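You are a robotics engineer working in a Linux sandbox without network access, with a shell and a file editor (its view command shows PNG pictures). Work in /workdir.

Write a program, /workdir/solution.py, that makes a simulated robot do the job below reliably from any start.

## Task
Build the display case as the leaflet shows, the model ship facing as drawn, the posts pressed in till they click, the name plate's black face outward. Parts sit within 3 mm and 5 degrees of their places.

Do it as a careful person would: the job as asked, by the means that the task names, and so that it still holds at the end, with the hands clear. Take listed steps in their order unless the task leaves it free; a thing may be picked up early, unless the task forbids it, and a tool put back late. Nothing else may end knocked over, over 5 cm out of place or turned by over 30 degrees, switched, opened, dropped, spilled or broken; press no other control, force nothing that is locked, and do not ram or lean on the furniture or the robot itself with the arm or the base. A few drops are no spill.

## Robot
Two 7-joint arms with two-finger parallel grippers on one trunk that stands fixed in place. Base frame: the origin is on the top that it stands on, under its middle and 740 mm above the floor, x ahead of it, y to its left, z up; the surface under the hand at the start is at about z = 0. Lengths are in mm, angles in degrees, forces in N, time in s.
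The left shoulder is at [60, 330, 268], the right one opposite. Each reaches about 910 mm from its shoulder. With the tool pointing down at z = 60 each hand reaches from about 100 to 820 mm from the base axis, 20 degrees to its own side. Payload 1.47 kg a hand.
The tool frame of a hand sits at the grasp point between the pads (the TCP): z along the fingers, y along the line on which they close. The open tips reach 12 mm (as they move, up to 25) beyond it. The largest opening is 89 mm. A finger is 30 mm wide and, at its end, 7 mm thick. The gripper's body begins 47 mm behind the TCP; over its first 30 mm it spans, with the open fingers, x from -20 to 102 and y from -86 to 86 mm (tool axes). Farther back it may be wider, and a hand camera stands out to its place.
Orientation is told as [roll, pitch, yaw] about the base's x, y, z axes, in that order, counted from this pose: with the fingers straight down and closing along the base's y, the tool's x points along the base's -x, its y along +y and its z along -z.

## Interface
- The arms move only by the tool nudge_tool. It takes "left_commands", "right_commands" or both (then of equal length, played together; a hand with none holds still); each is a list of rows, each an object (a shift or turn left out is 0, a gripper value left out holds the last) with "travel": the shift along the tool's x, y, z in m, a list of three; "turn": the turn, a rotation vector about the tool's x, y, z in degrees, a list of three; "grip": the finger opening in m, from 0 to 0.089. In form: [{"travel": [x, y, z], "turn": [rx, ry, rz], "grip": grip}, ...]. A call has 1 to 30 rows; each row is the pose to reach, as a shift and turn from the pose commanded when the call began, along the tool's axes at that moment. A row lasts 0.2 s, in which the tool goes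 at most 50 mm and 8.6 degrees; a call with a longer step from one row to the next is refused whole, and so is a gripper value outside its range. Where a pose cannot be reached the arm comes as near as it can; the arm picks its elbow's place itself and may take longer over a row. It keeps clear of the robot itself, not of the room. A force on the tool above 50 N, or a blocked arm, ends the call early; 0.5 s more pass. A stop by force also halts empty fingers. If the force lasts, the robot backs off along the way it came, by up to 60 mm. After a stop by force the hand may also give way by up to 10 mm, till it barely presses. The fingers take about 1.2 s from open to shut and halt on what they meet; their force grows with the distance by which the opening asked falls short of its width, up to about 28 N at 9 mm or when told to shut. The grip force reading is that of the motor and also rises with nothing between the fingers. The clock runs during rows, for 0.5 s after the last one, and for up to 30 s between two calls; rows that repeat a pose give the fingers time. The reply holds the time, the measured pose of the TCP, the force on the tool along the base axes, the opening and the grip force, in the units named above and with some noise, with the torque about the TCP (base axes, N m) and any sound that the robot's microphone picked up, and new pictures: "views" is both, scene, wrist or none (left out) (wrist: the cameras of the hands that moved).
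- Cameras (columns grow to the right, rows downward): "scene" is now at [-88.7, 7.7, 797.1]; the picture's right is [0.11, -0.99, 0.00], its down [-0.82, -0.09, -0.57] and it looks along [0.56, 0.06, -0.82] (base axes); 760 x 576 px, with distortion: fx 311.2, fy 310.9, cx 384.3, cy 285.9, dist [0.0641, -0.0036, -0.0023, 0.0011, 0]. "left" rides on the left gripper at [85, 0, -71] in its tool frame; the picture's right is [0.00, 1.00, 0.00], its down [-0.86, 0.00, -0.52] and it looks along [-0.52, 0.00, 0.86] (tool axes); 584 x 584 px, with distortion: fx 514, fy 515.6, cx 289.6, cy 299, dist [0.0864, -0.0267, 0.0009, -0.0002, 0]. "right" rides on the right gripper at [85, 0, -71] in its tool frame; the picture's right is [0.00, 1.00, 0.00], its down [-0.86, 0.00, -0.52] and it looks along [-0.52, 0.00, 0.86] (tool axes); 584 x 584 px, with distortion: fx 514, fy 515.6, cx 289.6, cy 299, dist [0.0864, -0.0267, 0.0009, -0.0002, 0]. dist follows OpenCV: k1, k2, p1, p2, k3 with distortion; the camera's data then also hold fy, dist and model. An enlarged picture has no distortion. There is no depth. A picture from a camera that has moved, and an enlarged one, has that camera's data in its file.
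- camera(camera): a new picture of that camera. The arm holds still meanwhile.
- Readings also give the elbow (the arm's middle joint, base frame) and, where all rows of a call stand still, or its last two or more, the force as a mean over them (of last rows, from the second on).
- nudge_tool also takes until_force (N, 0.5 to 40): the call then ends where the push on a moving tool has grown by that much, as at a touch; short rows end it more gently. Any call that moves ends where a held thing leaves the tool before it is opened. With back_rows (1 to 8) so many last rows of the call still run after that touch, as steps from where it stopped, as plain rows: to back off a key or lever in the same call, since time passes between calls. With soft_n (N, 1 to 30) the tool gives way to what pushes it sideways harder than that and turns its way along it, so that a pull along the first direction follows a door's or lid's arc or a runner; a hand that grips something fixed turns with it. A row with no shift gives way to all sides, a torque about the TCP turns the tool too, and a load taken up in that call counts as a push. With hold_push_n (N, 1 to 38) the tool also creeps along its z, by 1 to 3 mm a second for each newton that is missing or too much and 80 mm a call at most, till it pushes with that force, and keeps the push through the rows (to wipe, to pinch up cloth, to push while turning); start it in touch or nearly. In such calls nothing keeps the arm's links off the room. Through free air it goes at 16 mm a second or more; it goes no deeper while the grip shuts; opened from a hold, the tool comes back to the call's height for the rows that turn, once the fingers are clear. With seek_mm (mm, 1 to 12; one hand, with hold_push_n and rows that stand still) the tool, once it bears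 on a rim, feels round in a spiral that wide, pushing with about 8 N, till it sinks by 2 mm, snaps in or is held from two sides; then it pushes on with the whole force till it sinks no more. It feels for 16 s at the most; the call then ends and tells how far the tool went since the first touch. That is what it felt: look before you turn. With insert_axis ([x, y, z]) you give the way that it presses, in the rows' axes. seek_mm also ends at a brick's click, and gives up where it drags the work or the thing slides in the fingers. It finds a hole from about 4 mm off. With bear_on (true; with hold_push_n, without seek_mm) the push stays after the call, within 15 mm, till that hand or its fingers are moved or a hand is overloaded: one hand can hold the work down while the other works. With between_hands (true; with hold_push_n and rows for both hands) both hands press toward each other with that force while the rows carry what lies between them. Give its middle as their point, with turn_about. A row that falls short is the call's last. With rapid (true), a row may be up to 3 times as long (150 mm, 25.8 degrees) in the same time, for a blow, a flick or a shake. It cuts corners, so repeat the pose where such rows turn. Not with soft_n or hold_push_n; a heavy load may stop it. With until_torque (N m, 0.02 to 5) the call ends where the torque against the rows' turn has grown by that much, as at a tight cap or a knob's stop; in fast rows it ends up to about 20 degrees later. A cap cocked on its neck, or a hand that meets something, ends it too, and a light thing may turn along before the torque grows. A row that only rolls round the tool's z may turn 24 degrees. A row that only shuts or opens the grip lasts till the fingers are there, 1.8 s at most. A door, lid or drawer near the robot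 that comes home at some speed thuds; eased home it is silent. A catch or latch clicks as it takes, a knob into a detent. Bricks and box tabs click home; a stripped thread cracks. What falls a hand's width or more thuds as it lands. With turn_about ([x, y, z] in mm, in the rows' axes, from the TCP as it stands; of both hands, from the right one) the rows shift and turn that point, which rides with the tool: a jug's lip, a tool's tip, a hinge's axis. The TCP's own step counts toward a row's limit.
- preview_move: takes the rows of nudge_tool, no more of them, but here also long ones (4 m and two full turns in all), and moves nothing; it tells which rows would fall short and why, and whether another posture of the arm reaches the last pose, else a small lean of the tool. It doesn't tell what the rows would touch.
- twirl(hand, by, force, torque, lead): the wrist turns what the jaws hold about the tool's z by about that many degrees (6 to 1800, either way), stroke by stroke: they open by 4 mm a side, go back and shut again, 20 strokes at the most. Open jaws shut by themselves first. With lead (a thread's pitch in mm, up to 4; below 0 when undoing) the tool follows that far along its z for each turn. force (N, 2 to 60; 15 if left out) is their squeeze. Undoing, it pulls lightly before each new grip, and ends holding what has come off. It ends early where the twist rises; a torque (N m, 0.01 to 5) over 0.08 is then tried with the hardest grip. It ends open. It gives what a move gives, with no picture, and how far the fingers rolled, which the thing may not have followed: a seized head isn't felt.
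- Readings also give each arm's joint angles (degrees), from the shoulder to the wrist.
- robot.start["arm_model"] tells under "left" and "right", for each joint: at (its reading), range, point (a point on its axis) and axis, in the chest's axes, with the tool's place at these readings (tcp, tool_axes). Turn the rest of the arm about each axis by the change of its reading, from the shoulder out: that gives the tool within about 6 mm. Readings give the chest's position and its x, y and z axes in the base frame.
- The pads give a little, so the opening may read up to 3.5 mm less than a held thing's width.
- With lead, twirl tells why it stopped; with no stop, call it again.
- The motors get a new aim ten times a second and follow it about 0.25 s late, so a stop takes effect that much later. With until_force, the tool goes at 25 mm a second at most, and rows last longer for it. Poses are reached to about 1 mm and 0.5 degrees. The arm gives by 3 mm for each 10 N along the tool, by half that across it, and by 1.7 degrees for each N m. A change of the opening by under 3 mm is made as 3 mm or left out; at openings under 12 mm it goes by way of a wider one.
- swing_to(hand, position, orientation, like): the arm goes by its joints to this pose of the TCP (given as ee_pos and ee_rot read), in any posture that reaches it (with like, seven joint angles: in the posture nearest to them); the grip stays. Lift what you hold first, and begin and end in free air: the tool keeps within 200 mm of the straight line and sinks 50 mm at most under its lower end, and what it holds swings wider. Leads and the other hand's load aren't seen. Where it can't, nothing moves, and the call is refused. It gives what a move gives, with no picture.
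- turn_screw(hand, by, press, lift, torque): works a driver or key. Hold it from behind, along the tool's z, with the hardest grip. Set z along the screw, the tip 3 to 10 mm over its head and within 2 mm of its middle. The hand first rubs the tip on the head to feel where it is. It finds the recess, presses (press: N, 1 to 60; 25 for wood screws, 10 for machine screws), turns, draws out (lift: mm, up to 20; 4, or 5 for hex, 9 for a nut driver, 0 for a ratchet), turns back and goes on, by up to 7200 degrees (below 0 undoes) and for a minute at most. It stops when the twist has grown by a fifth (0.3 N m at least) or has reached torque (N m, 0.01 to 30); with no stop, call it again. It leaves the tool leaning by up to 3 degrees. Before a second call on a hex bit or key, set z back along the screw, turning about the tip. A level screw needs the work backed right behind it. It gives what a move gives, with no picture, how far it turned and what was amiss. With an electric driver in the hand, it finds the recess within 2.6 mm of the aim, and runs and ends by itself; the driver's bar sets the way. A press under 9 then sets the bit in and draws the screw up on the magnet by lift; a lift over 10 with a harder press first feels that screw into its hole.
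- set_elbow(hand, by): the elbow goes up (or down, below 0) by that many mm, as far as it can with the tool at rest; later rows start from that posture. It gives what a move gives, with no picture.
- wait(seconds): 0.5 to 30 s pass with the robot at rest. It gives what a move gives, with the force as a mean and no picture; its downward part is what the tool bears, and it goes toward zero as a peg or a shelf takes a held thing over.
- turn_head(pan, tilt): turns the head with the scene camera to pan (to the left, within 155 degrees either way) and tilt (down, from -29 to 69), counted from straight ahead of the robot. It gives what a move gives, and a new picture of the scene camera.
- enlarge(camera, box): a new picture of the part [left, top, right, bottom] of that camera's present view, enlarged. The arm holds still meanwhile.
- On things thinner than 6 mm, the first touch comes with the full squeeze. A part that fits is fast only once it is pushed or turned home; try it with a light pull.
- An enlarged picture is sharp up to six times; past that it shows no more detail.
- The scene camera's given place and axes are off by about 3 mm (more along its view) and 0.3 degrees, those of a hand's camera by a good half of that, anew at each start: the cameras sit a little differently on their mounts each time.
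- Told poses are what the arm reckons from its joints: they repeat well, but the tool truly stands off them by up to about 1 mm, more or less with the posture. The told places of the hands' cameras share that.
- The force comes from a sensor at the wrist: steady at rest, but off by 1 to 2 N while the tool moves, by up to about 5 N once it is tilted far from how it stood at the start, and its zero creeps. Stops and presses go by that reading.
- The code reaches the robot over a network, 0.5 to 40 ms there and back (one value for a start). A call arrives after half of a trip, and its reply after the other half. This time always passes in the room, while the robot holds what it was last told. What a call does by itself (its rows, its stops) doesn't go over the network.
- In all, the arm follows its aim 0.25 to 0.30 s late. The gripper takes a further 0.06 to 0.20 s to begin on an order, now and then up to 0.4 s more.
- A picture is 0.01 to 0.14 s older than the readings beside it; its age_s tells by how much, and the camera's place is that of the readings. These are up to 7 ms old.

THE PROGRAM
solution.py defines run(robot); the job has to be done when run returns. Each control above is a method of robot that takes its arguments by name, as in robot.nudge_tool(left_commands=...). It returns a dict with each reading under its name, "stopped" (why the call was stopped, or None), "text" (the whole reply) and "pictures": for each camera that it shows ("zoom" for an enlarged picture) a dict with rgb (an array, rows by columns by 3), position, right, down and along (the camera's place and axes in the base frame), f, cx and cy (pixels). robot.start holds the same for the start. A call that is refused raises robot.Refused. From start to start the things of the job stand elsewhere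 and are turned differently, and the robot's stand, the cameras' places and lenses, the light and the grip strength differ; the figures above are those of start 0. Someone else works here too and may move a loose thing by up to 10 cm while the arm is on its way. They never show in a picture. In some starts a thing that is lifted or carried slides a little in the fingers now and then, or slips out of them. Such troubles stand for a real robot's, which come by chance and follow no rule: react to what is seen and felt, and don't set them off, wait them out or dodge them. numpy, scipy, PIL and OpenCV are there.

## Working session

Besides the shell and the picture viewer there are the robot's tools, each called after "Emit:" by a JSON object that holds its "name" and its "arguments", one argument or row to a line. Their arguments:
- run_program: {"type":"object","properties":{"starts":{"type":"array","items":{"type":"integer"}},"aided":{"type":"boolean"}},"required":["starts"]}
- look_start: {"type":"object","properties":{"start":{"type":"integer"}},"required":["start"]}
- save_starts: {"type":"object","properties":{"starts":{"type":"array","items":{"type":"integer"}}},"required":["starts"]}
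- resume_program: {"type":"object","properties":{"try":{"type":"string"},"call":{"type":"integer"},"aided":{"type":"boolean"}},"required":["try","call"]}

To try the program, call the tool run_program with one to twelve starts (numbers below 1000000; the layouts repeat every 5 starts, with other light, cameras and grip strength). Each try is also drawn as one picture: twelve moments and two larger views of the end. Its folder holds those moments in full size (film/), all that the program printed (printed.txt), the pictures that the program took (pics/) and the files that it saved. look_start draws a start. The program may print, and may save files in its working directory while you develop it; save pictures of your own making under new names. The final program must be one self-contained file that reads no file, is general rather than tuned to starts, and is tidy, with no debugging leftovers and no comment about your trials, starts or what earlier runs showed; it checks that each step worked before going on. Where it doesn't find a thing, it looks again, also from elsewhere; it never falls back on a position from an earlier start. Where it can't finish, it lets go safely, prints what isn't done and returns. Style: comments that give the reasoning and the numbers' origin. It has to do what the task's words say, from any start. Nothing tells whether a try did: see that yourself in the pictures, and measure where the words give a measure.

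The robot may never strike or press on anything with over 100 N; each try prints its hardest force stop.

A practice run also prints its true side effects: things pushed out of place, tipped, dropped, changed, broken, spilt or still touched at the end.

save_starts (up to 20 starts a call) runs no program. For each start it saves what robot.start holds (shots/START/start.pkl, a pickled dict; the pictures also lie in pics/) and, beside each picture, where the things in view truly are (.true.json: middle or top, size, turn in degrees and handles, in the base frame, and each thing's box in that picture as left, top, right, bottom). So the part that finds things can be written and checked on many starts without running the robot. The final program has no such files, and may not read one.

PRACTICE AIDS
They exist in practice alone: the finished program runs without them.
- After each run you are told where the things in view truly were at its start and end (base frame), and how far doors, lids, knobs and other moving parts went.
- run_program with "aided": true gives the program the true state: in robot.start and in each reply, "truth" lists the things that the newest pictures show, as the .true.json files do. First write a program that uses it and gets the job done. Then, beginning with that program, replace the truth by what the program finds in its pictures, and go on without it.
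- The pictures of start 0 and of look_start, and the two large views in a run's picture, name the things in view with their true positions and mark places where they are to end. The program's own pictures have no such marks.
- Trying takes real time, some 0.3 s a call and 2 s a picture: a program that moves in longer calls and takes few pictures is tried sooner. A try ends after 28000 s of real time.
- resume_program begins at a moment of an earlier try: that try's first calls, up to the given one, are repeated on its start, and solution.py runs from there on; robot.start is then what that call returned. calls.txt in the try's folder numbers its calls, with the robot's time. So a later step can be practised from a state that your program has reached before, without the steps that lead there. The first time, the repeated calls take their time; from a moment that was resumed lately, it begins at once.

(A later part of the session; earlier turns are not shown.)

```bash
cd /workdir; W=190 dev/rs 031_start6 031_start11 031_start9 031_start7 031_start8 | cut -c1-190
```

```text
== 031_start6

MISHAP stopped in row 6 (left hand): the held thing left the tool; the commanded pose is now the measured one
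FOUND post  mid [400.6,185.4,63.4] z [-0.0,-0.0,1.0] TRUE [401.0,185.0,63.0] tilt 0
PLAN 22 left lean 0 w14 final at [0.0,0.0,92.0] area 350  0
DROP 109
FOUND star backdrop  mid [164.5,60.7,14.7] z [0.79,-0.54,0.31] TRUE [165.0,60.0,15.0] tilt 108
drag star backdrop [50.0,73.6,0.0]
FOUND star backdrop  mid [194.9,134.2,12.1] z [0.81,-0.53,0.25] TRUE [195.0,134.0,13.0] tilt 104
PLAN 483 left lean 50 w3  at [30.0,0.0,109.1] area 156 scoop 2
MISHAP the fingers closed to 0.0 mm,not on the star backdrop
FOUND star backdrop  mid [182.5,143.0,7.1] z [-0.85,0.51,-0.13] TRUE [183.0,142.0,8.0] tilt 97
PLAN 495 right lean 40 w3  at [-45.0,0.0,-19.1] area 156 scoop 1
MISHAP the fingers closed to 0.0 mm,not on the star backdrop
FOUND star backdrop  mid [179.0,145.8,7.6] z [0.86,-0.5,0.12] TRUE [179.0,145.0,7.0] tilt 97
PLAN 596 left lean 40 w3  at [45.0,0.0,109.1] area 156 scoop 2
MISHAP the fingers closed to 0.0 mm,not on the star backdrop
FOUND star backdrop  mid [174.5,148.5,6.4] z [0.86,-0.5,0.11] TRUE [175.0,148.0,7.0] tilt 96
PLAN 636 left lean 40 w3  at [45.0,0.0,109.1] area 156 scoop 2
MISHAP the fingers closed to 0.0 mm,not on the star backdrop
FOUND star backdrop  mid [172.3,150.0,6.3] z [0.87,-0.49,0.11] TRUE [172.0,149.0,7.0] tilt 96
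PLAN 637 left lean 40 w3  at [45.0,0.0,109.1] area 156 scoop 2
MISHAP the fingers closed to 0.0 mm,not on the star backdrop
FOUND star backdrop  mid [168.4,152.1,5.8] z [-0.88,0.47,-0.1] TRUE [169.0,151.0,7.0] tilt 96
hopeless the star backdrop lies where the fingers cannot get hold of it
MISHAP the star backdrop lies where the fingers cannot get hold of it
== 031_start11

DROP 63
FOUND narrow pane  mid [371.9,-58.3,18.0] z [-0.76,0.52,0.39] TRUE [372.0,-59.0,19.0] tilt 113
PLAN 144 right lean 7 w77  at [0.0,10.2,22.0] area 73  1 >
DROP 52
FOUND wide pane  mid [163.9,74.3,13.6] z [0.81,-0.51,0.27] TRUE [164.0,74.0,14.0] tilt 106
drag wide pane [27.4,40.6,0.0]
FOUND wide pane  mid [182.3,113.6,12.2] z [0.81,-0.53,0.25] TRUE [183.0,113.0,13.0] tilt 104
PLAN 483 left lean 50 w3  at [45.0,0.0,109.1] area 156 scoop 2
MISHAP the fingers closed to 0.0 mm,not on the wide pane
FOUND wide pane  mid [170.2,121.4,7.5] z [0.86,-0.48,0.14] TRUE [171.0,121.0,8.0] tilt 97
drag wide pane [16.2,24.0,0.0]
FOUND wide pane  mid [182.7,145.2,7.3] z [0.87,-0.48,0.14] TRUE [183.0,145.0,8.0] tilt 97
PLAN 516 left lean 40 w3  at [45.0,0.0,109.1] area 156 scoop 2
MISHAP the fingers closed to 0.0 mm,not on the wide pane
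FOUND wide pane  mid [176.7,148.7,6.4] z [0.87,-0.47,0.12] TRUE [177.0,148.0,7.0] tilt 96
PLAN 577 left lean 40 w3  at [45.0,0.0,109.1] area 156 scoop 2
MISHAP the fingers closed to 0.0 mm,not on the wide pane
FOUND wide pane  mid [170.4,152.8,6.0] z [0.89,-0.45,0.11] TRUE [171.0,152.0,7.0] tilt 96
hopeless the wide pane lies where the fingers cannot get hold of it
MISHAP the wide pane lies where the fingers cannot get hold of it
== 031_start9

DROP 70
FOUND narrow pane home mid [444.0,-222.6,53.2] z [0.0,0.0,1.0] TRUE [444.0,-222.0,53.0] tilt 0
DROP 98
FOUND wide pane  mid [455.7,-221.3,22.3] z [1.0,-0.01,0.0] TRUE [456.0,-220.0,23.0] tilt 90
PLAN 402 right lean 50 w3  at [-73.6,0.0,75.0] area 260 scoop 1
MISHAP the fingers closed to 0.0 mm,not on the wide pane
FOUND wide pane  mid [457.7,-211.8,22.6] z [-1.0,-0.0,0.0] TRUE [458.0,-211.0,23.0] tilt 90
PLAN 447 right lean 60 w3  at [-73.6,0.0,0.0] area 130 scoop 1
MISHAP the fingers closed to 0.0 mm,not on the wide pane
FOUND wide pane  mid [452.2,-224.9,22.3] z [1.0,-0.08,0.0] TRUE [453.0,-224.0,23.0] tilt 90
PLAN 396 right lean 50 w3  at [73.6,0.0,75.0] area 260 scoop 1
MISHAP the fingers closed to 0.0 mm,not on the wide pane
FOUND wide pane  mid [453.1,-235.4,21.5] z [1.0,-0.09,0.0] TRUE [453.0,-235.0,23.0] tilt 90
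PLAN 405 right lean 50 w3  at [-73.6,0.0,75.0] area 260 scoop 1
MISHAP the fingers closed to 0.0 mm,not on the wide pane
FOUND wide pane  mid [453.8,-227.3,21.9] z [1.0,-0.08,0.0] TRUE [454.0,-226.0,23.0] tilt 90
PLAN 404 right lean 50 w3  at [-73.6,0.0,60.0] area 260 scoop 1
MISHAP the fingers closed to 0.0 mm,not on the wide pane
FOUND wide pane  mid [454.1,-218.6,22.1] z [-1.0,0.07,-0.0] TRUE [454.0,-218.0,23.0] tilt 90
PLAN 403 right lean 50 w3  at [73.6,0.0,45.0] area 260 scoop 1
MISHAP the fingers closed to 0.0 mm,not on the wide pane
FOUND wide pane  mid [454.2,-209.5,22.4] z [-1.0,0.07,-0.0] TRUE [454.0,-209.0,23.0] tilt 90
PLAN 369 right lean 60 w3  at [-73.6,0.0,15.0] area 260 scoop 1
MISHAP stopped in row 24 (right hand): the arm was blocked (upper arm on something outside); the commanded pose is now the measured one
FOUND wide pane  mid [454.2,-209.5,22.6] z [1.0,-0.07,0.0] TRUE [454.0,-209.0,23.0] tilt 90
PLAN 426 right lean 40 w3  at [73.6,0.0,75.0] area 260 scoop 1
MISHAP the fingers closed to 0.0 mm,not on the wide pane
FOUND wide pane  mid [454.7,-213.7,22.2] z [1.0,-0.08,0.0] TRUE [454.0,-213.0,23.0] tilt 90
PLAN 479 right lean 40 w3  at [-77.6,0.0,60.0] area 156 scoop 1
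MISHAP the fingers closed to 0.0 mm,not on the wide pane
FOUND wide pane  mid [454.4,-213.8,22.6] z [-1.0,0.08,0.0] TRUE [454.0,-213.0,23.0] tilt 90
PLAN 428 right lean 60 w3  at [-73.6,0.0,15.0] area 260 scoop 1
MISHAP stopped in row 24 (right hand): the arm was blocked (upper arm on something outside); the commanded pose is now the measured one
FOUND wide pane  mid [454.4,-213.8,22.3] z [-1.0,0.08,-0.0] TRUE [454.0,-213.0,23.0] tilt 90
PLAN 481 right lean 40 w3  at [77.6,0.0,60.0] area 156 scoop 1
MISHAP the fingers closed to 0.0 mm,not on the wide pane
FOUND wide pane  mid [454.2,-213.2,22.4] z [-1.0,0.08,-0.0] TRUE [454.0,-213.0,23.0] tilt 90
PLAN 483 right lean 40 w3  at [77.6,0.0,30.0] area 156 scoop 1
MISHAP the fingers closed to 0.0 mm,not on the wide pane
FOUND wide pane  mid [454.5,-213.0,22.6] z [1.0,-0.08,0.0] TRUE [454.0,-212.0,23.0] tilt 90
PLAN 488 right lean 60 w3  at [73.6,0.0,75.0] area 260 scoop 1
MISHAP stopped in row 3 (right hand): the arm was blocked (upper arm on something outside); the commanded pose is now the measured one
FOUND wide pane  mid [454.4,-212.9,22.4] z [1.0,-0.07,0.0] TRUE [454.0,-212.0,23.0] tilt 90
PLAN 506 right lean 40 w3  at [73.6,0.0,90.0] area 130 scoop 1
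MISHAP the fingers closed to 0.0 mm,not on the wide pane
FOUND wide pane  mid [454.0,-218.5,22.2] z [-1.0,0.07,0.0] TRUE [454.0,-217.0,23.0] tilt 90
PLAN 404 right lean 50 w3  at [73.6,0.0,60.0] area 260 scoop 1
MISHAP the fingers closed to 0.0 mm,not on the wide pane
hardest press of base, trunk or arm so far: 49 N']
== 031_start7

DROP 90
FOUND star backdrop  mid [385.5,-100.8,49.6] z [0.18,0.0,0.98] TRUE [386.0,-101.0,50.0] tilt 10
drag star backdrop [-0.3,29.0,0.0]
FOUND star backdrop  mid [379.5,-77.2,48.2] z [0.3,0.01,0.95] TRUE [380.0,-78.0,48.0] tilt 17
PLAN 95 left lean 34 w3  at [63.9,0.0,95.6] area 248  1 >
328 REFUSED swing_to {'position': [481.0,-29.0,487.0],'orientation': [15.0,-10.0,0.0],'like': [36.0,-0.0,-3.0,79.0,7.0,84.0,-149.0]} it found no way there; nothing moved
330 REFUSED swing_to {'position': [481.0,-29.0,487.0],'orientation': [15.0,-10.0,0.0],'like': [36.0,-0.0,-3.0,79.0,7.0,84.0,-149.0]} it found no way there; nothing moved
MISHAP the right hand cannot get to [481. -29. 487.] >
345 REFUSED swing_to {'position': [481.0,-29.0,487.0],'orientation': [15.0,-10.0,0.0],'like': [36.0,-0.0,-3.0,79.0,7.0,84.0,-149.0]} it found no way there; nothing moved
347 REFUSED swing_to {'position': [481.0,-29.0,487.0],'orientation': [15.0,-10.0,0.0],'like': [36.0,-0.0,-3.0,79.0,7.0,84.0,-149.0]} it found no way there; nothing moved
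MISHAP the right hand cannot get to [481. -29. 487.] >
362 REFUSED swing_to {'position': [481.0,-29.0,487.0],'orientation': [15.0,-10.0,0.0],'like': [36.0,-0.0,-3.0,79.0,7.0,84.0,-149.0]} it found no way there; nothing moved
364 REFUSED swing_to {'position': [481.0,-29.0,487.0],'orientation': [15.0,-10.0,0.0],'like': [36.0,-0.0,-3.0,79.0,7.0,84.0,-149.0]} it found no way there; nothing moved
MISHAP the right hand cannot get to [481. -29. 487.] >
379 REFUSED swing_to {'position': [481.0,-29.0,487.0],'orientation': [15.0,-10.0,0.0],'like': [36.0,-0.0,-3.0,79.0,7.0,84.0,-149.0]} it found no way there; nothing moved
381 REFUSED swing_to {'position': [481.0,-29.0,487.0],'orientation': [15.0,-10.0,0.0],'like': [36.0,-0.0,-3.0,79.0,7.0,84.0,-149.0]} it found no way there; nothing moved
MISHAP the right hand cannot get to [481. -29. 487.] >
396 REFUSED swing_to {'position': [481.0,-29.0,487.0],'orientation': [15.0,-10.0,0.0],'like': [36.0,-0.0,-3.0,79.0,7.0,84.0,-149.0]} it found no way there; nothing moved
398 REFUSED swing_to {'position': [481.0,-29.0,487.0],'orientation': [15.0,-10.0,0.0],'like': [36.0,-0.0,-3.0,79.0,7.0,84.0,-149.0]} it found no way there; nothing moved
MISHAP the right hand cannot get to [481. -29. 487.] >
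413 REFUSED swing_to {'position': [481.0,-29.0,487.0],'orientation': [15.0,-10.0,0.0],'like': [36.0,-0.0,-3.0,79.0,7.0,84.0,-149.0]} it found no way there; nothing moved
415 REFUSED swing_to {'position': [481.0,-29.0,487.0],'orientation': [15.0,-10.0,0.0],'like': [36.0,-0.0,-3.0,79.0,7.0,84.0,-149.0]} it found no way there; nothing moved
MISHAP the right hand cannot get to [481. -29. 487.] >
430 REFUSED swing_to {'position': [481.0,-29.0,487.0],'orientation': [15.0,-10.0,0.0],'like': [36.0,-0.0,-3.0,79.0,7.0,84.0,-149.0]} it found no way there; nothing moved
432 REFUSED swing_to {'position': [481.0,-29.0,487.0],'orientation': [15.0,-10.0,0.0],'like': [36.0,-0.0,-3.0,79.0,7.0,84.0,-149.0]} it found no way there; nothing moved
MISHAP the right hand cannot get to [481. -29. 487.] >
447 REFUSED swing_to {'position': [481.0,-29.0,487.0],'orientation': [15.0,-10.0,0.0],'like': [36.0,-0.0,-3.0,79.0,7.0,84.0,-149.0]} it found no way there; nothing moved
449 REFUSED swing_to {'position': [481.0,-29.0,487.0],'orientation': [15.0,-10.0,0.0],'like': [36.0,-0.0,-3.0,79.0,7.0,84.0,-149.0]} it found no way there; nothing moved
MISHAP the right hand cannot get to [481. -29. 487.] >
464 REFUSED swing_to {'position': [481.0,-29.0,487.0],'orientation': [15.0,-10.0,0.0],'like': [36.0,-0.0,-3.0,79.0,7.0,84.0,-149.0]} it found no way there; nothing moved
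466 REFUSED swing_to {'position': [481.0,-29.0,487.0],'orientation': [15.0,-10.0,0.0],'like': [36.0,-0.0,-3.0,79.0,7.0,84.0,-149.0]} it found no way there; nothing moved
MISHAP the right hand cannot get to [481. -29. 487.] >
481 REFUSED swing_to {'position': [482.0,-30.0,487.0],'orientation': [15.0,-10.0,0.0],'like': [35.0,0.0,-4.0,79.0,8.0,85.0,-149.0]} it found no way there; nothing moved
483 REFUSED swing_to {'position': [482.0,-30.0,487.0],'orientation': [15.0,-10.0,0.0],'like': [35.0,0.0,-4.0,79.0,8.0,85.0,-149.0]} it found no way there; nothing moved
MISHAP the right hand cannot get to [482. -30. 487.] >
498 REFUSED swing_to {'position': [482.0,-30.0,487.0],'orientation': [15.0,-10.0,0.0],'like': [35.0,0.0,-4.0,79.0,8.0,85.0,-149.0]} it found no way there; nothing moved
500 REFUSED swing_to {'position': [482.0,-30.0,487.0],'orientation': [15.0,-10.0,0.0],'like': [35.0,0.0,-4.0,79.0,8.0,85.0,-149.0]} it found no way there; nothing moved
MISHAP the right hand cannot get to [482. -30. 487.] >
515 REFUSED swing_to {'position': [482.0,-30.0,487.0],'orientation': [15.0,-10.0,0.0],'like': [35.0,0.0,-4.0,79.0,8.0,85.0,-149.0]} it found no way there; nothing moved
517 REFUSED swing_to {'position': [482.0,-30.0,487.0],'orientation': [15.0,-10.0,0.0],'like': [35.0,0.0,-4.0,79.0,8.0,85.0,-149.0]} it found no way there; nothing moved
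MISHAP the right hand cannot get to [482. -30. 487.] >
532 REFUSED swing_to {'position': [486.0,-34.0,487.0],'orientation': [18.0,-7.0,0.0],'like': [35.0,1.0,-5.0,78.0,12.0,86.0,-151.0]} it found no way there; nothing moved
534 REFUSED swing_to {'position': [486.0,-34.0,487.0],'orientation': [18.0,-7.0,0.0],'like': [35.0,1.0,-5.0,78.0,12.0,86.0,-151.0]} it found no way there; nothing moved
MISHAP the right hand cannot get to [486. -34. 487.] >
549 REFUSED swing_to {'position': [486.0,-34.0,487.0],'orientation': [18.0,-7.0,0.0],'like': [35.0,1.0,-5.0,78.0,12.0,86.0,-151.0]} it found no way there; nothing moved
551 REFUSED swing_to {'position': [486.0,-34.0,487.0],'orientation': [18.0,-7.0,0.0],'like': [35.0,1.0,-5.0,78.0,12.0,86.0,-151.0]} it found no way there; nothing moved
MISHAP the right hand cannot get to [486. -34. 487.] >
566 REFUSED swing_to {'position': [486.0,-34.0,487.0],'orientation': [18.0,-7.0,0.0],'like': [35.0,1.0,-5.0,78.0,12.0,86.0,-151.0]} it found no way there; nothing moved
568 REFUSED swing_to {'position': [486.0,-34.0,487.0],'orientation': [18.0,-7.0,0.0],'like': [35.0,1.0,-5.0,78.0,12.0,86.0,-151.0]} it found no way there; nothing moved
MISHAP the right hand cannot get to [486. -34. 487.]
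== 031_start8

DROP 93
hopeless the narrow pane is not to be found
MISHAP the narrow pane is not to be found
```

```bash
cd /workdir; ls; ls dev runs | head -120; cat dev/mk; wc -l dev/p*.py
```

```text
dev
pics
runs
shots
solution.py
start0
dev:
F0.pk
base.py
h.py
lg
log.py
mk
mont.py
p0_doc.py
p1_geom.py
p2_arm.py
p3_see.py
p4_parts.py
p5_job.py
p6_rescue.py
rs
sm
t.py
tail.py
vis0.py
x1.py
x2.py
x3.py
x4.py
x5.py

runs:
002_start1
003_start0
004_start0
004_start1
004_start2
004_start3
004_start4
005_start0
006_start0
007_start0
008_start0
009_start0
010_start1
010_start2
010_start3
010_start4
011_start10
011_start5
011_start6
011_start7
011_start8
011_start9
012_start11
012_start12
013_start11
013_start12
013_start13
013_start14
013_start15
014_start11
014_start12
014_start13
014_start14
014_start15
015_start12
015_start13
015_start16
015_start17
015_start18
015_start19
015_start20
015_start21
015_start22
015_start23
016_start24
016_start25
016_start26
016_start27
016_start28
016_start29
016_start30
016_start31
016_start32
016_start33
016_start34
016_start35
017_start0
017_start1
017_start2
017_start3
017_start4
017_start5
017_start6
017_start7
018_start0
019_start0
020_start0
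020_start3
021_start0
021_start3
022_start1
022_start2
022_start4
022_start5
023_start2
024_start2
025_start1
025_start2
025_start4
025_start5
026_start13
026_start25
026_start26
026_start34
027_start36
027_start37
027_start38
027_start39
027_start40
027_start41
027_start42
027_start43
027_start44
#!/bin/bash
# dev/mk [final]
cd /workdir/dev
if [ "$1" = final ]; then cat p0_doc.py p1_geom.py p2_arm.py p3_see.py p4_parts.py p5_job.py p6_rescue.py > ../solution.py
else cat p1_geom.py p2_arm.py p3_see.py p4_parts.py p5_job.py p6_rescue.py log.py tail.py > ../solution.py; fi
cd ..; python3 -c "import solution"; python3 -m pyflakes solution.py 2>/dev/null; rm -rf __pycache__
   15 dev/p0_doc.py
  138 dev/p1_geom.py
  242 dev/p2_arm.py
  374 dev/p3_see.py
  268 dev/p4_parts.py
  464 dev/p5_job.py
  464 dev/p6_rescue.py
 1965 total
```

```bash
cd /workdir; cat dev/p6_rescue.py
```

```text
# ---------------------------------------------------------------- a part that has fallen

MEETING = np.array([500.0, 0, 380])     # where a part changes hands: in easy reach of both, and over the leaflet
TINTED = ("narrow pane", "wide pane", "name plate")     # these are told from the racks' edges by their tint alone


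@dataclasses.dataclass(eq=False)
class Hold:
    """A way of holding a part."""
    T: np.ndarray           # the tool's pose in the part's frame
    width: float
    final: bool = False     # the part can be seated like this
    play: float = 14.0      # of the open fingers; a fallen part is found to about 2 mm
    slack: float = 2.0      # by so much a hold that is only planned may turn out otherwise

    @property
    def opening(self):
        return min(self.width + self.play, 89)

    def boxes(self, T, margin=0.0):
        """What the hand takes up when the part is at T."""
        return set_at(T @ self.T, hand_boxes(self.width, self.opening), margin)


class Rescue:
    """Finds a fallen part, takes it up as it lies, and passes it on till a hand has it as its seat needs."""

    def __init__(self, job, part):
        self.job, self.part = job, part
        self.others = [thing for thing in job.stands + job.parts if thing is not part]
        self.finals = [Hold(T, part.width, True) for T in (*part.grasps, *part.spares)]
        self.holds = list(self.holds_by(15, 5))
        square = self.holds_by(90, 7 if part.name == "name plate" else 15)      # two hands barely fit on the plate
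        self.square = sorted((hold for hold in square if self.contact(hold) > 50), key=self.contact, reverse=True)
        steps = (np.linspace(low, high, int((high - low) / 4) + 2) for low, high in zip(*part.body))
        self.points = np.array(list(itertools.product(*steps)))

    def run(self):
        job, part = self.job, self.part
        if job.held:
            self.verify()
        for _ in range(12):
            if not job.held:
                self.find()
                if not part.lost:
                    return
                self.retrieve()
                continue
            route = self.route(job.arm, self.hold, 5)
            if route is None:
                raise Hopeless(f"the {part.name} cannot be turned into a grip for its seat")
            if not route:
                part.seat, part.lost = self.seat_for(job.arm, self.hold), False
                return job.swing(job.arm, outlook(job.seated(part), job.plinth.T[:3, 3], HIGH))
            self.pass_on(route[0])
        raise Mishap(f"the {part.name} does not get into a grip for its seat")

    def retrieve(self):
        """Take the part up, or push it to where it can be. A grip with the pads' corners is the last resort."""
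        plan = self.plan(self.part.T)[1]
        push = None if plan else self.way_out()
        if push:
            return self.shove(*push)
        plan = plan or self.plan(self.part.T, least_area=6)[1]
        if not plan:
            raise Hopeless(f"the {self.part.name} lies where the fingers cannot get hold of it")
        self.take_up(*plan)

    def other(self, arm):
        return self.job.arms[arm is self.job.arms[0]]

    def obstacles(self, margin=(2, 2, 0.3)):
        """Boxes round all else. The hand keeps 2 mm off their sides, and may all but touch their tops."""
        table = set_at(np.eye(4), [boxed(2000, 2000, -50, 0)], margin)
        return table + [box for thing in self.others for box in set_at(thing.T, thing.solids or [thing.body], margin)]

    # -- finding it

    def look(self, arm):
        view = arm.look()
        view.blockers += [box for thing in self.others for box in set_at(thing.T, thing.solids, -1)]
        return view

    def look_round(self, spot):
        """Pictures of a spot from three sides, as far apart as the arm can reach."""
        arm, views = self.job.arm, []
        hands = [outlook(hand_down(0, 0, 0, yaw), spot, 260) for yaw in range(0, 360, 40)]
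        hands = sorted((T for T in hands if arm.ease(T) > 5), key=lambda T: arm.posture(T)[6])
        for T in max(itertools.combinations(hands, 3), default=hands,
                     key=lambda trio: np.prod([gap(*pair)[1] for pair in itertools.combinations(trio, 2)])):
            with contextlib.suppress(Mishap):
                self.job.swing(arm, T)
                views.append(self.look(arm))
        return views

    def fit_near(self, views, T, spread):
        """The best fit within about spread mm of T, and its support. Edges are many, so colours count as well."""
        part = self.part
        seen = views if part.solids else [view.tinted for view in views]
        spreads = np.r_[np.full(3, spread), np.multiply(part.blur, min(spread / 2, 1))]
        T, support = hone(seen, T, part.outline, part.middle, spreads)
        if part.colours:
            return T, (support + part.colours(views, T)) / 2
        if not part.solids:
            return T, (support + glassiness(seen, T, part.outline, part.middle)) / 2
        return T, support

    def refit(self, views, T, spread=2.5):
        """The like for T and for its look-alikes that are turned half round; in doubt, T is the one."""
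        starts = [T, *(self.part.flipped(T, axis) for axis in self.part.flips)]
        fits = [self.fit_near(views, start, spread) for start in starts]
        return max(fits, key=lambda found: found[1] + 0.02 * (found is fits[0]))

    def footing(self, T, slack):
        """How far, seen from above, the part's middle lies within what it touches at T, which may be slack mm off.

        Below 0 it would fall over; a pose that is sunk in something has no footing at all."""
        points = apply(T, self.points)
        slots = [box for stand in self.job.stands for box in set_at(stand.T, stand.slots)]
        depth = np.minimum(depth_in(self.obstacles(0), points), -depth_in(slots, points))
        if depth.max() < -slack or np.mean(depth > slack + 1.5) > 0.03:
            return -np.inf
        touched = cv2.convexHull(np.float32(points[depth > -slack, :2]))
        return cv2.pointPolygonTest(touched, apply(T, self.part.middle)[:2].tolist(), True)

    def search(self, views, spot):
        """Fits of the part round a spot, as (pose, support); none is on a known part or where nothing can lie."""
        part = self.part
        known = [(thing.T, getattr(thing, "outline", thing.shape)) for thing in self.others]
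        flows = [strange_edges(view, view.tinted.slopes(1.0) + view.slopes(1.0) * (part.name not in TINTED), known)
                 for view in views]
        attitudes = [turned((0, 0, yaw)) @ turned((0, by, 0)) @ turned((tilt, 0, 0))
                     for yaw in range(0, 360, 6) for tilt, by in part.tilts]
        taken = [apply(thing.T, thing.middle) for thing in self.others if isinstance(thing, Part)]

        def possible(T, slack):
            apart = np.linalg.norm(apply(T, part.middle) - taken, axis=1).min() > 7
            return apart and (not part.across or self.footing(T, slack) > -slack)     # ship and lid are no boxes

        rough = (T for T in hunt(views, flows, part.outline, part.middle, attitudes, spot) if possible(T, 5))
        found = [self.refit(views, T) for T in itertools.islice(rough, 24)]
        return [(T, support) for T, support in found if possible(T, 3)]

    def find(self):
        """Seek the part where it left the hand, back along its way, and then in a ring round that."""
        job, part = self.job, self.part
        fell, taken = (apply(T, part.middle) * (1, 1, 0) for T in (part.T, part.T if part.rest is None else part.rest))
        spots = [*np.linspace(fell, taken, int(np.linalg.norm(fell - taken) / 120 + 1.6)),
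                 *(fell + turned((0, 0, yaw)) @ (150, 0, 0) for yaw in range(0, 360, 60))]
        rack, slot = part.home
        best = part.T, 0.0
        job.arm.grip(89)
        for spot in spots:
            views = self.look_round(spot)
            if len(views) < 2:
                continue
            found = self.search(views, spot)
            if rack and np.linalg.norm((rack.T @ slot)[:3, 3] - spot) < 110:
                # Often it drops back into its rack, where much of it is hidden; at first that counts in favour.
                T, support = self.fit_near(views, rack.T @ slot, 1.0)
                far = np.linalg.norm(apply(T - rack.T @ slot, part.middle))
                if far < 4 and support + 0.15 * (not part.tried) >= max([SURE, *(f[1] for f in found)]):
                    part.holder, part.local, part.lost = rack, slot, False
                    part.tried.append(part.T @ part.grasps[0])
                    return
            T, support = max(found, key=lambda f: f[1], default=best)
            if support > DOUBTFUL:      # pictures that have it in their middle confirm it or not
                best = max(best, self.refit(views + self.look_round(apply(T, part.middle)), T), key=lambda f: f[1])
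            if best[1] > 0.6:
                break
        if best[1] < DOUBTFUL:
            raise Hopeless(f"the {part.name} is not to be found")
        part.local = self.levelled(best[0])

    def levelled(self, T):
        """A lying part that seems to slope by under 3 mm along an axis lies level there; pictures tell no finer."""
        part, up = self.part, T[2, :3]
        size = np.ptp(part.body, axis=0)
        if abs(up[2]) > 0.7:
            return T
        axes = Rotation.align_vectors([up], [up * ((np.abs(up) * size > 3) | (size < 10))])[0].as_matrix()
        return T @ pose(part.middle, axes) @ pose(-part.middle)

    # -- ways to hold it

    def holds_by(self, degrees, step):
        """Holds that close along the part's axes, coming in every so many degrees and every step mm."""
        part = self.part
        size = np.ptp(part.body, axis=0)
        for axis, angle in itertools.product(part.across, range(0, 360, degrees)):
            y = np.eye(3)[axis]
            z = turned(y * angle) @ np.eye(3)[axis - 1]
            x = np.cross(y, z)
            half = np.abs(x) @ size / 2
            count = (half + 10) // step
            for aside in np.arange(-count, count + 1) * step:
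                # The tips go 8 mm past the middle of what lies ahead, and 30 mm deep at most.
                ahead = part.middle + np.clip(aside, 1 - half, half - 1) * x
                enter, leave = np.sort((part.body - ahead) / (z + 1e-9), axis=0)
                tips = min((enter.max() + leave.min()) / 2 + 8, enter.max() + 30)
                T = pose(part.middle + aside * x + (tips - fingertip(size[axis])) * z, np.column_stack([x, y, z]))
                room = free_way(Hold(T, size[axis] + 1).boxes(np.eye(4)), [(np.eye(4), *part.body)], z)
                for roll in (0, 180):
                    yield Hold(backed(T, max(3 - room, 0)) @ upright(0, 0, 0, roll), size[axis])

    def contact(self, hold):
        """The area (mm2) in which a pad meets the part; its outermost 2 mm at each side do not count."""
        x, z = np.meshgrid(np.arange(-12.75, 13, 0.5), fingertip(hold.width) - np.arange(0.25, 25, 0.5))
        points = apply(hold.T, np.stack([x, 0 * x, z], -1))
        return ((points > self.part.body[0]) & (points < self.part.body[1])).all(-1).sum() / 4

    @property
    def hold(self):
        """How the part is held now."""
        T = inv(self.part.local)
        final = any(far < 15 and angle < 8 for far, angle in (gap(T, hold.T) for hold in self.finals))
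        return Hold(T, self.job.arm.pinch, final, slack=0.5)

    def seat_for(self, arm, hold):
        """The seat that the arm reaches best with this hold, or None."""
        def ease(seat):
            plinth = self.job.plinth.T
            T = plinth @ seat @ hold.T
            return min(map(arm.ease, (T, outlook(T, plinth[:3, 3], 225), outlook(T, plinth[:3, 3], HIGH))))

        seat = max(self.part.seats, key=ease)
        return seat if ease(seat) > 5 else None

    def meeting(self, giver, held, taken):
        """The part's pose for a change of hands, each coming from its own side; None if they would touch."""
        ours, theirs = held.boxes(np.eye(4), held.slack), taken.boxes(np.eye(4), taken.slack)
        if free_way(ours, theirs, held.T[:3, 2]) < 0 or free_way(theirs, ours, taken.T[:3, 2]) < 0:
            return None
        axes = Rotation.align_vectors([(0, giver.sign, 0)], [(taken.T - held.T)[:3, 2]])[0].as_matrix()
        poses = [pose(MEETING, turned((0, roll, 0)) @ axes) @ pose(-self.part.middle) for roll in range(5, 360, 30)]

        def ease(T):
            if lean_of(T @ held.T) > 91:
                return -1
            return min(giver.ease(T @ held.T), *(self.other(giver).ease(backed(T @ taken.T, by)) for by in (0, 80)))

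        T = max(poses, key=ease)
        return T if ease(T) > 4 + 2 * held.slack else None

    @functools.cache
    def relay(self, arm, hold, count):
        """So many holds by which the hands can take over in turn till one can seat the part, or None."""
        if count == 0:
            return [] if hold.final and self.seat_for(arm, hold) is not None else None
        for taken in self.finals if count == 1 else self.square:
            rest = self.relay(self.other(arm), taken, count - 1)
            if rest is not None and self.meeting(arm, hold, taken) is not None:
                return [taken, *rest]
        return None

    def route(self, arm, hold, most):
        """The shortest relay of at most so many changes of hands, or None."""
        relays = (self.relay(arm, hold, count) for count in range(most + 1))
        return next((relay for relay in relays if relay is not None), None)

    def grabs(self, T, least_area):
        """Ways to take the part as it lies at T, as (cost, hold, the tool's poses)."""
        standing = self.obstacles()
        for hold in self.finals + self.holds:
            G = T @ hold.T
            if lean_of(G) < 65:
                short = max(-free_way(hold.boxes(T), standing, G[:3, 2]), 0)
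                hold = Hold(backed(hold.T, short), hold.width, hold.final)
                area = 400 - 40 * short if hold.final else self.contact(hold)
                if area > least_area:
                    yield 3000 / area, hold, [T @ hold.T]

    def scoops(self, T):
        """The like for a pane that lies flat: a finger goes under a raised edge and tips it up about the far one."""
        part, standing = self.part, self.obstacles()
        for square, lean, depth in itertools.product(self.square, (60, 50, 40), (16, 10, 6)):
            G, z = T @ square.T, square.T[:3, 2]
            if square.width > 5 or not 60 < lean_of(G) < 105:
                continue
            length = np.abs(z) @ np.ptp(part.body, axis=0)
            near = square.T[:3, 3] + z * ((part.middle - square.T[:3, 3]) @ z - length / 2)
            hold = Hold(pose(near + z * (depth - fingertip(square.width)), square.T[:3, :3]), square.width, play=24)
            near, far = apply(T, [near, near + z * length])
            turn = G[:3, 0] * np.sign(G[2, 1]) * (lean_of(G) - lean)
            arc = [far + turned(turn * share) @ (near - far) for share in np.linspace(0, 1, 12)]
            G = pose(far, turned(turn)) @ pose(-far) @ T @ hold.T
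            # The edge is to come just off the lower pad.
            G = shifted(G, G[:3, 1] * np.sign(G[2, 1]) * (hold.play / 2 - min(depth / 5, 2.5)))
            path = [shifted(G, edge - arc[-1]) for edge in arc]
            hand = set_at(path[0], hand_boxes(hold.opening, hold.opening))
            if free_way(hand, standing + [(T, *part.body)], G[:3, 2]) > 0:
                yield 400 - 4 * lean + 20000 / self.contact(hold), hold, path      # a steep pad would push it away

    def plan(self, T, least=np.inf, least_area=18):
        """The best way to take the part up at T, if one costs less than least, with its cost before it.

        A way is the arm, the hold, the tool's poses, and whether the other hand will be needed."""
        job, part, options = self.job, self.part, []
        for cost, hold, path in (*self.grabs(T, least_area), *self.scoops(T)):
            # The camera and the wrist are best kept over the trays or the plinth: the leaflet stands
            # somewhere beyond them, and within 330 mm of the base the robot's own body is near.
            ends = apply(path[0], [(100, 0, -80), (0, 0, -200)])[:, :2]
            out = np.linalg.norm(ends[:, None] - [thing.T[:2, 3] for thing in job.stands], axis=2).min(1)
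            inward = np.maximum(330 - np.linalg.norm(ends, axis=1), 0)
            tried = sum(far < 12 and angle < 20 for far, angle in (gap(path[0], G) for G in part.tried))
            cost += lean_of(path[0]) + (out / 10 + inward).sum() + 60 * tried
            options += [(cost + 20 * (arm is not job.arm), arm, hold, path) for arm in job.arms
                        if np.linalg.norm(ends - self.other(arm).shoulder[:2], axis=1).min() > 260]
        best = None
        for cost, arm, hold, path in sorted(options, key=lambda option: option[0]):
            poses = path[0], path[-1], at_height(path[-1], HIGH), at_height(backed(path[0], 60), HIGH)
            if cost < least and all(arm.ease(G) > 5 for G in poses):
                route = self.route(arm, hold, int(min((least - cost) / 40, 3)))
                if route is not None:
                    least, best = cost + 40 * len(route), (arm, hold, path, bool(route))
        return least, best

    def pushers(self, shift):
        """Poses in which the shut fingers stand behind the part's middle and are free to push it by shift."""
        part, way = self.part, shift / np.linalg.norm(shift)
        standing = self.obstacles((0.7, 0.7, 0.3))
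        length = np.abs(way @ part.T[:3, :3]) @ np.ptp(part.body, axis=0)
        behind = apply(part.T, part.middle) - way * (length / 2 + 4) + UP * (fingertip(0) - 6)
        for aside, turn in itertools.product(sorted(range(-11, 12), key=abs), (90, 270, 0, 180)):
            half_along, half_across = (7, 15) if turn % 180 else (15, 7)
            if abs(aside) > half_across - 4:
                continue
            place = behind - way * half_along + np.cross(UP, way) * aside
            G = hand_down(*place, np.degrees(np.arctan2(way[1], way[0])) + turn)
            swept = [box for by in np.linspace(0 * shift, shift, 9) for box in set_at(shifted(G, by), hand_boxes(0, 0))]
            short = max(-free_way(swept, standing, -UP), 0)
            if short < 6:       # the tips still reach down past the part's middle
                yield backed(G, short), shift + 4 * way

    def way_out(self):
        """The arm, its pose and its stroke for a short push after which the part can be taken well, or None."""
        job, part = self.job, self.part
        racks = job.pane_tray.T[:3, 0]      # a part that lies nearly along them is led by them
        ways = [side * (racks if abs(edge @ racks) > 0.99 else edge * (1, 1, 0))
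                for edge in part.T[:3, :3].T if abs(edge[2]) < 0.3 for side in (1, -1)]
        body = set_at(part.T, [part.body], -1)
        least, best = np.inf, None
        for far, way in itertools.product((25, 45, 65, 85), ways):
            # What the part touches now, it slides along.
            blocked = any(0 < free_way(body, [box], way, start=0) < far + 2 for box in self.obstacles((0, 0, -2)))
            if blocked or self.footing(shifted(part.T, far * way), 2.5) < 4:
                continue
            push = next(((arm, G, stroke) for G, stroke in self.pushers(far * way)
                         for arm in (job.arm, self.other(job.arm))
                         if min(map(arm.ease, (G, shifted(G, stroke), at_height(G, HIGH)))) > 5), None)
            if push:
                cost, plan = self.plan(shifted(part.T, far * way), least - far / 2)
                if plan:
                    least, best = cost + far / 2, push
        return best

    # -- handling it

    def approach(self, arm, G, rise, feel):
        """Come down to 60 mm before G, and then along the fingers to it.

        Where the tips meet the ground there, they rise from it by so much; with feel, they seek it."""
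        self.job.swing(arm, at_height(backed(G, 60), HIGH))
        if arm.touch(backed(G, 60), 6, step=10) or arm.touch(backed(G, 5), 6):
            raise Mishap(f"the hand met something on the way to the {self.part.name}")
        met = arm.touch(backed(G, -rise - 3.5 if feel else 0), 3, step=1.5)
        if met or feel:
            arm.line(backed(arm.aim, rise) if met else G)

    def take_up(self, arm, hold, path, both):
        job, part, G = self.job, self.part, path[0]
        if both and not self.other(arm).calibrated:
            job.take_turn(self.other(arm))
        job.take_turn(arm)
        part.tried.append(G)
        arm.grip(hold.opening)
        # A flat part offers 3 mm to take it by, so its height is felt. The tips swing forward in closing.
        swing = fingertip(hold.width) - fingertip(hold.opening)
        self.approach(arm, G, swing + 0.4, feel=not hold.final and not path[1:] and self.contact(hold) < 150)
        if path[1:] and arm.rows(path[1:], until_force=8):
            raise Mishap(f"the {part.name} is caught")
        job.close_on(part, arm, path[-1], hold.T, hold.width)
        arm.line(shifted(arm.aim, 30 * UP), step=8)
        arm.line(at_height(arm.aim, HIGH), step=25)

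    def shove(self, arm, G, stroke):
        """Push a part that is hemmed in to where it can be taken. A light tray may go along, so it is seen anew."""
        job, part = self.job, self.part
        job.take_turn(arm)
        arm.grip(0)
        self.approach(arm, G, 1.0, feel=True)
        start = arm.T
        arm.touch(shifted(arm.aim, stroke), 3, step=4)
        part.local = shifted(part.T, (arm.T - start)[:3, 3])
        arm.line(shifted(arm.aim, -3 * stroke / np.linalg.norm(stroke)))
        arm.line(backed(arm.aim, 80), step=15)
        job.locate(min(job.stands, key=lambda stand: gap(stand.T, G)[0]), G, (0, 0, 0), 260)

    def examine(self, taken):
        """Hold the part out; the other hand looks at it from where it would take over by this hold."""
        job, part = self.job, self.part
        giver, taker, held = job.arm, self.other(job.arm), self.hold
        T = self.meeting(giver, held, taken)
        job.swing(giver, T @ held.T)
        taker.grip(89)
        views = []
        # Turned for the grasp, the camera sees a pane edge-on; a quarter turn shows it a face.
        hands = [backed(T @ taken.T, 80) @ upright(0, 0, 0, roll) for roll in (-90, 0, 90)]
        for hand in sorted((H for H in hands if taker.ease(H) > 3), key=lambda H: taker.posture(H)[6]):
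            job.swing(taker, hand)
            views.append(self.look(taker))
            views[-1].blockers += set_at(giver.T, hand_boxes(held.width, held.width))
        T, support = max((self.refit(views, part.T, spread) for spread in (1.5, 6)), key=lambda f: f[1])
        if support > DOUBTFUL:
            part.local = inv(giver.T) @ T

    def verify(self):
        """Let the other hand see how the part sits in this one."""
        job, part = self.job, self.part
        arm, other, before = job.arm, self.other(job.arm), part.local
        if not other.calibrated:
            try:
                job.take_turn(other)
            finally:
                job.take_turn(arm)
        taken = next((hold for hold in self.square if self.meeting(arm, self.hold, hold) is not None), None)
        if taken:
            try:
                self.examine(taken)
            finally:
                job.park(other)
        if max(gap(before, part.local)) < 1.5:      # the two arms agree no better than that
            part.local = before
        else:
            part.misses = 0

    def pass_on(self, taken):
        """The other hand takes the part over, unless it sees that it is not held as was thought."""
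        job, part = self.job, self.part
        giver, taker, held = job.arm, self.other(job.arm), self.hold
        try:
            self.examine(taken)
            if self.meeting(giver, self.hold, taken) is None or gap(held.T, self.hold.T)[1] > 20:
                return job.park(taker)
            G = part.T @ taken.T
            taker.grip(taken.opening)
            job.swing(taker, backed(G, 80))
            if taker.touch(G, 6) and gap(taker.T, G)[0] > 3:
                raise Mishap(f"the {taker.side} hand met something on the way to the {part.name}")
            job.close_on(part, taker, G, taken.T, taken.width)
        except Mishap:
            job.withdraw(taker, taken.opening)
            raise
        job.withdraw(giver, held.opening)


def run(robot):
    job = Builder(robot)
    try:
        job.build()
    except (Mishap, robot.Refused) as mishap:
        print("Stopped:", mishap)
        job.give_up()
        print("Not done:", ", ".join(part.name for part in job.parts if not (part.placed and part.down)))
```

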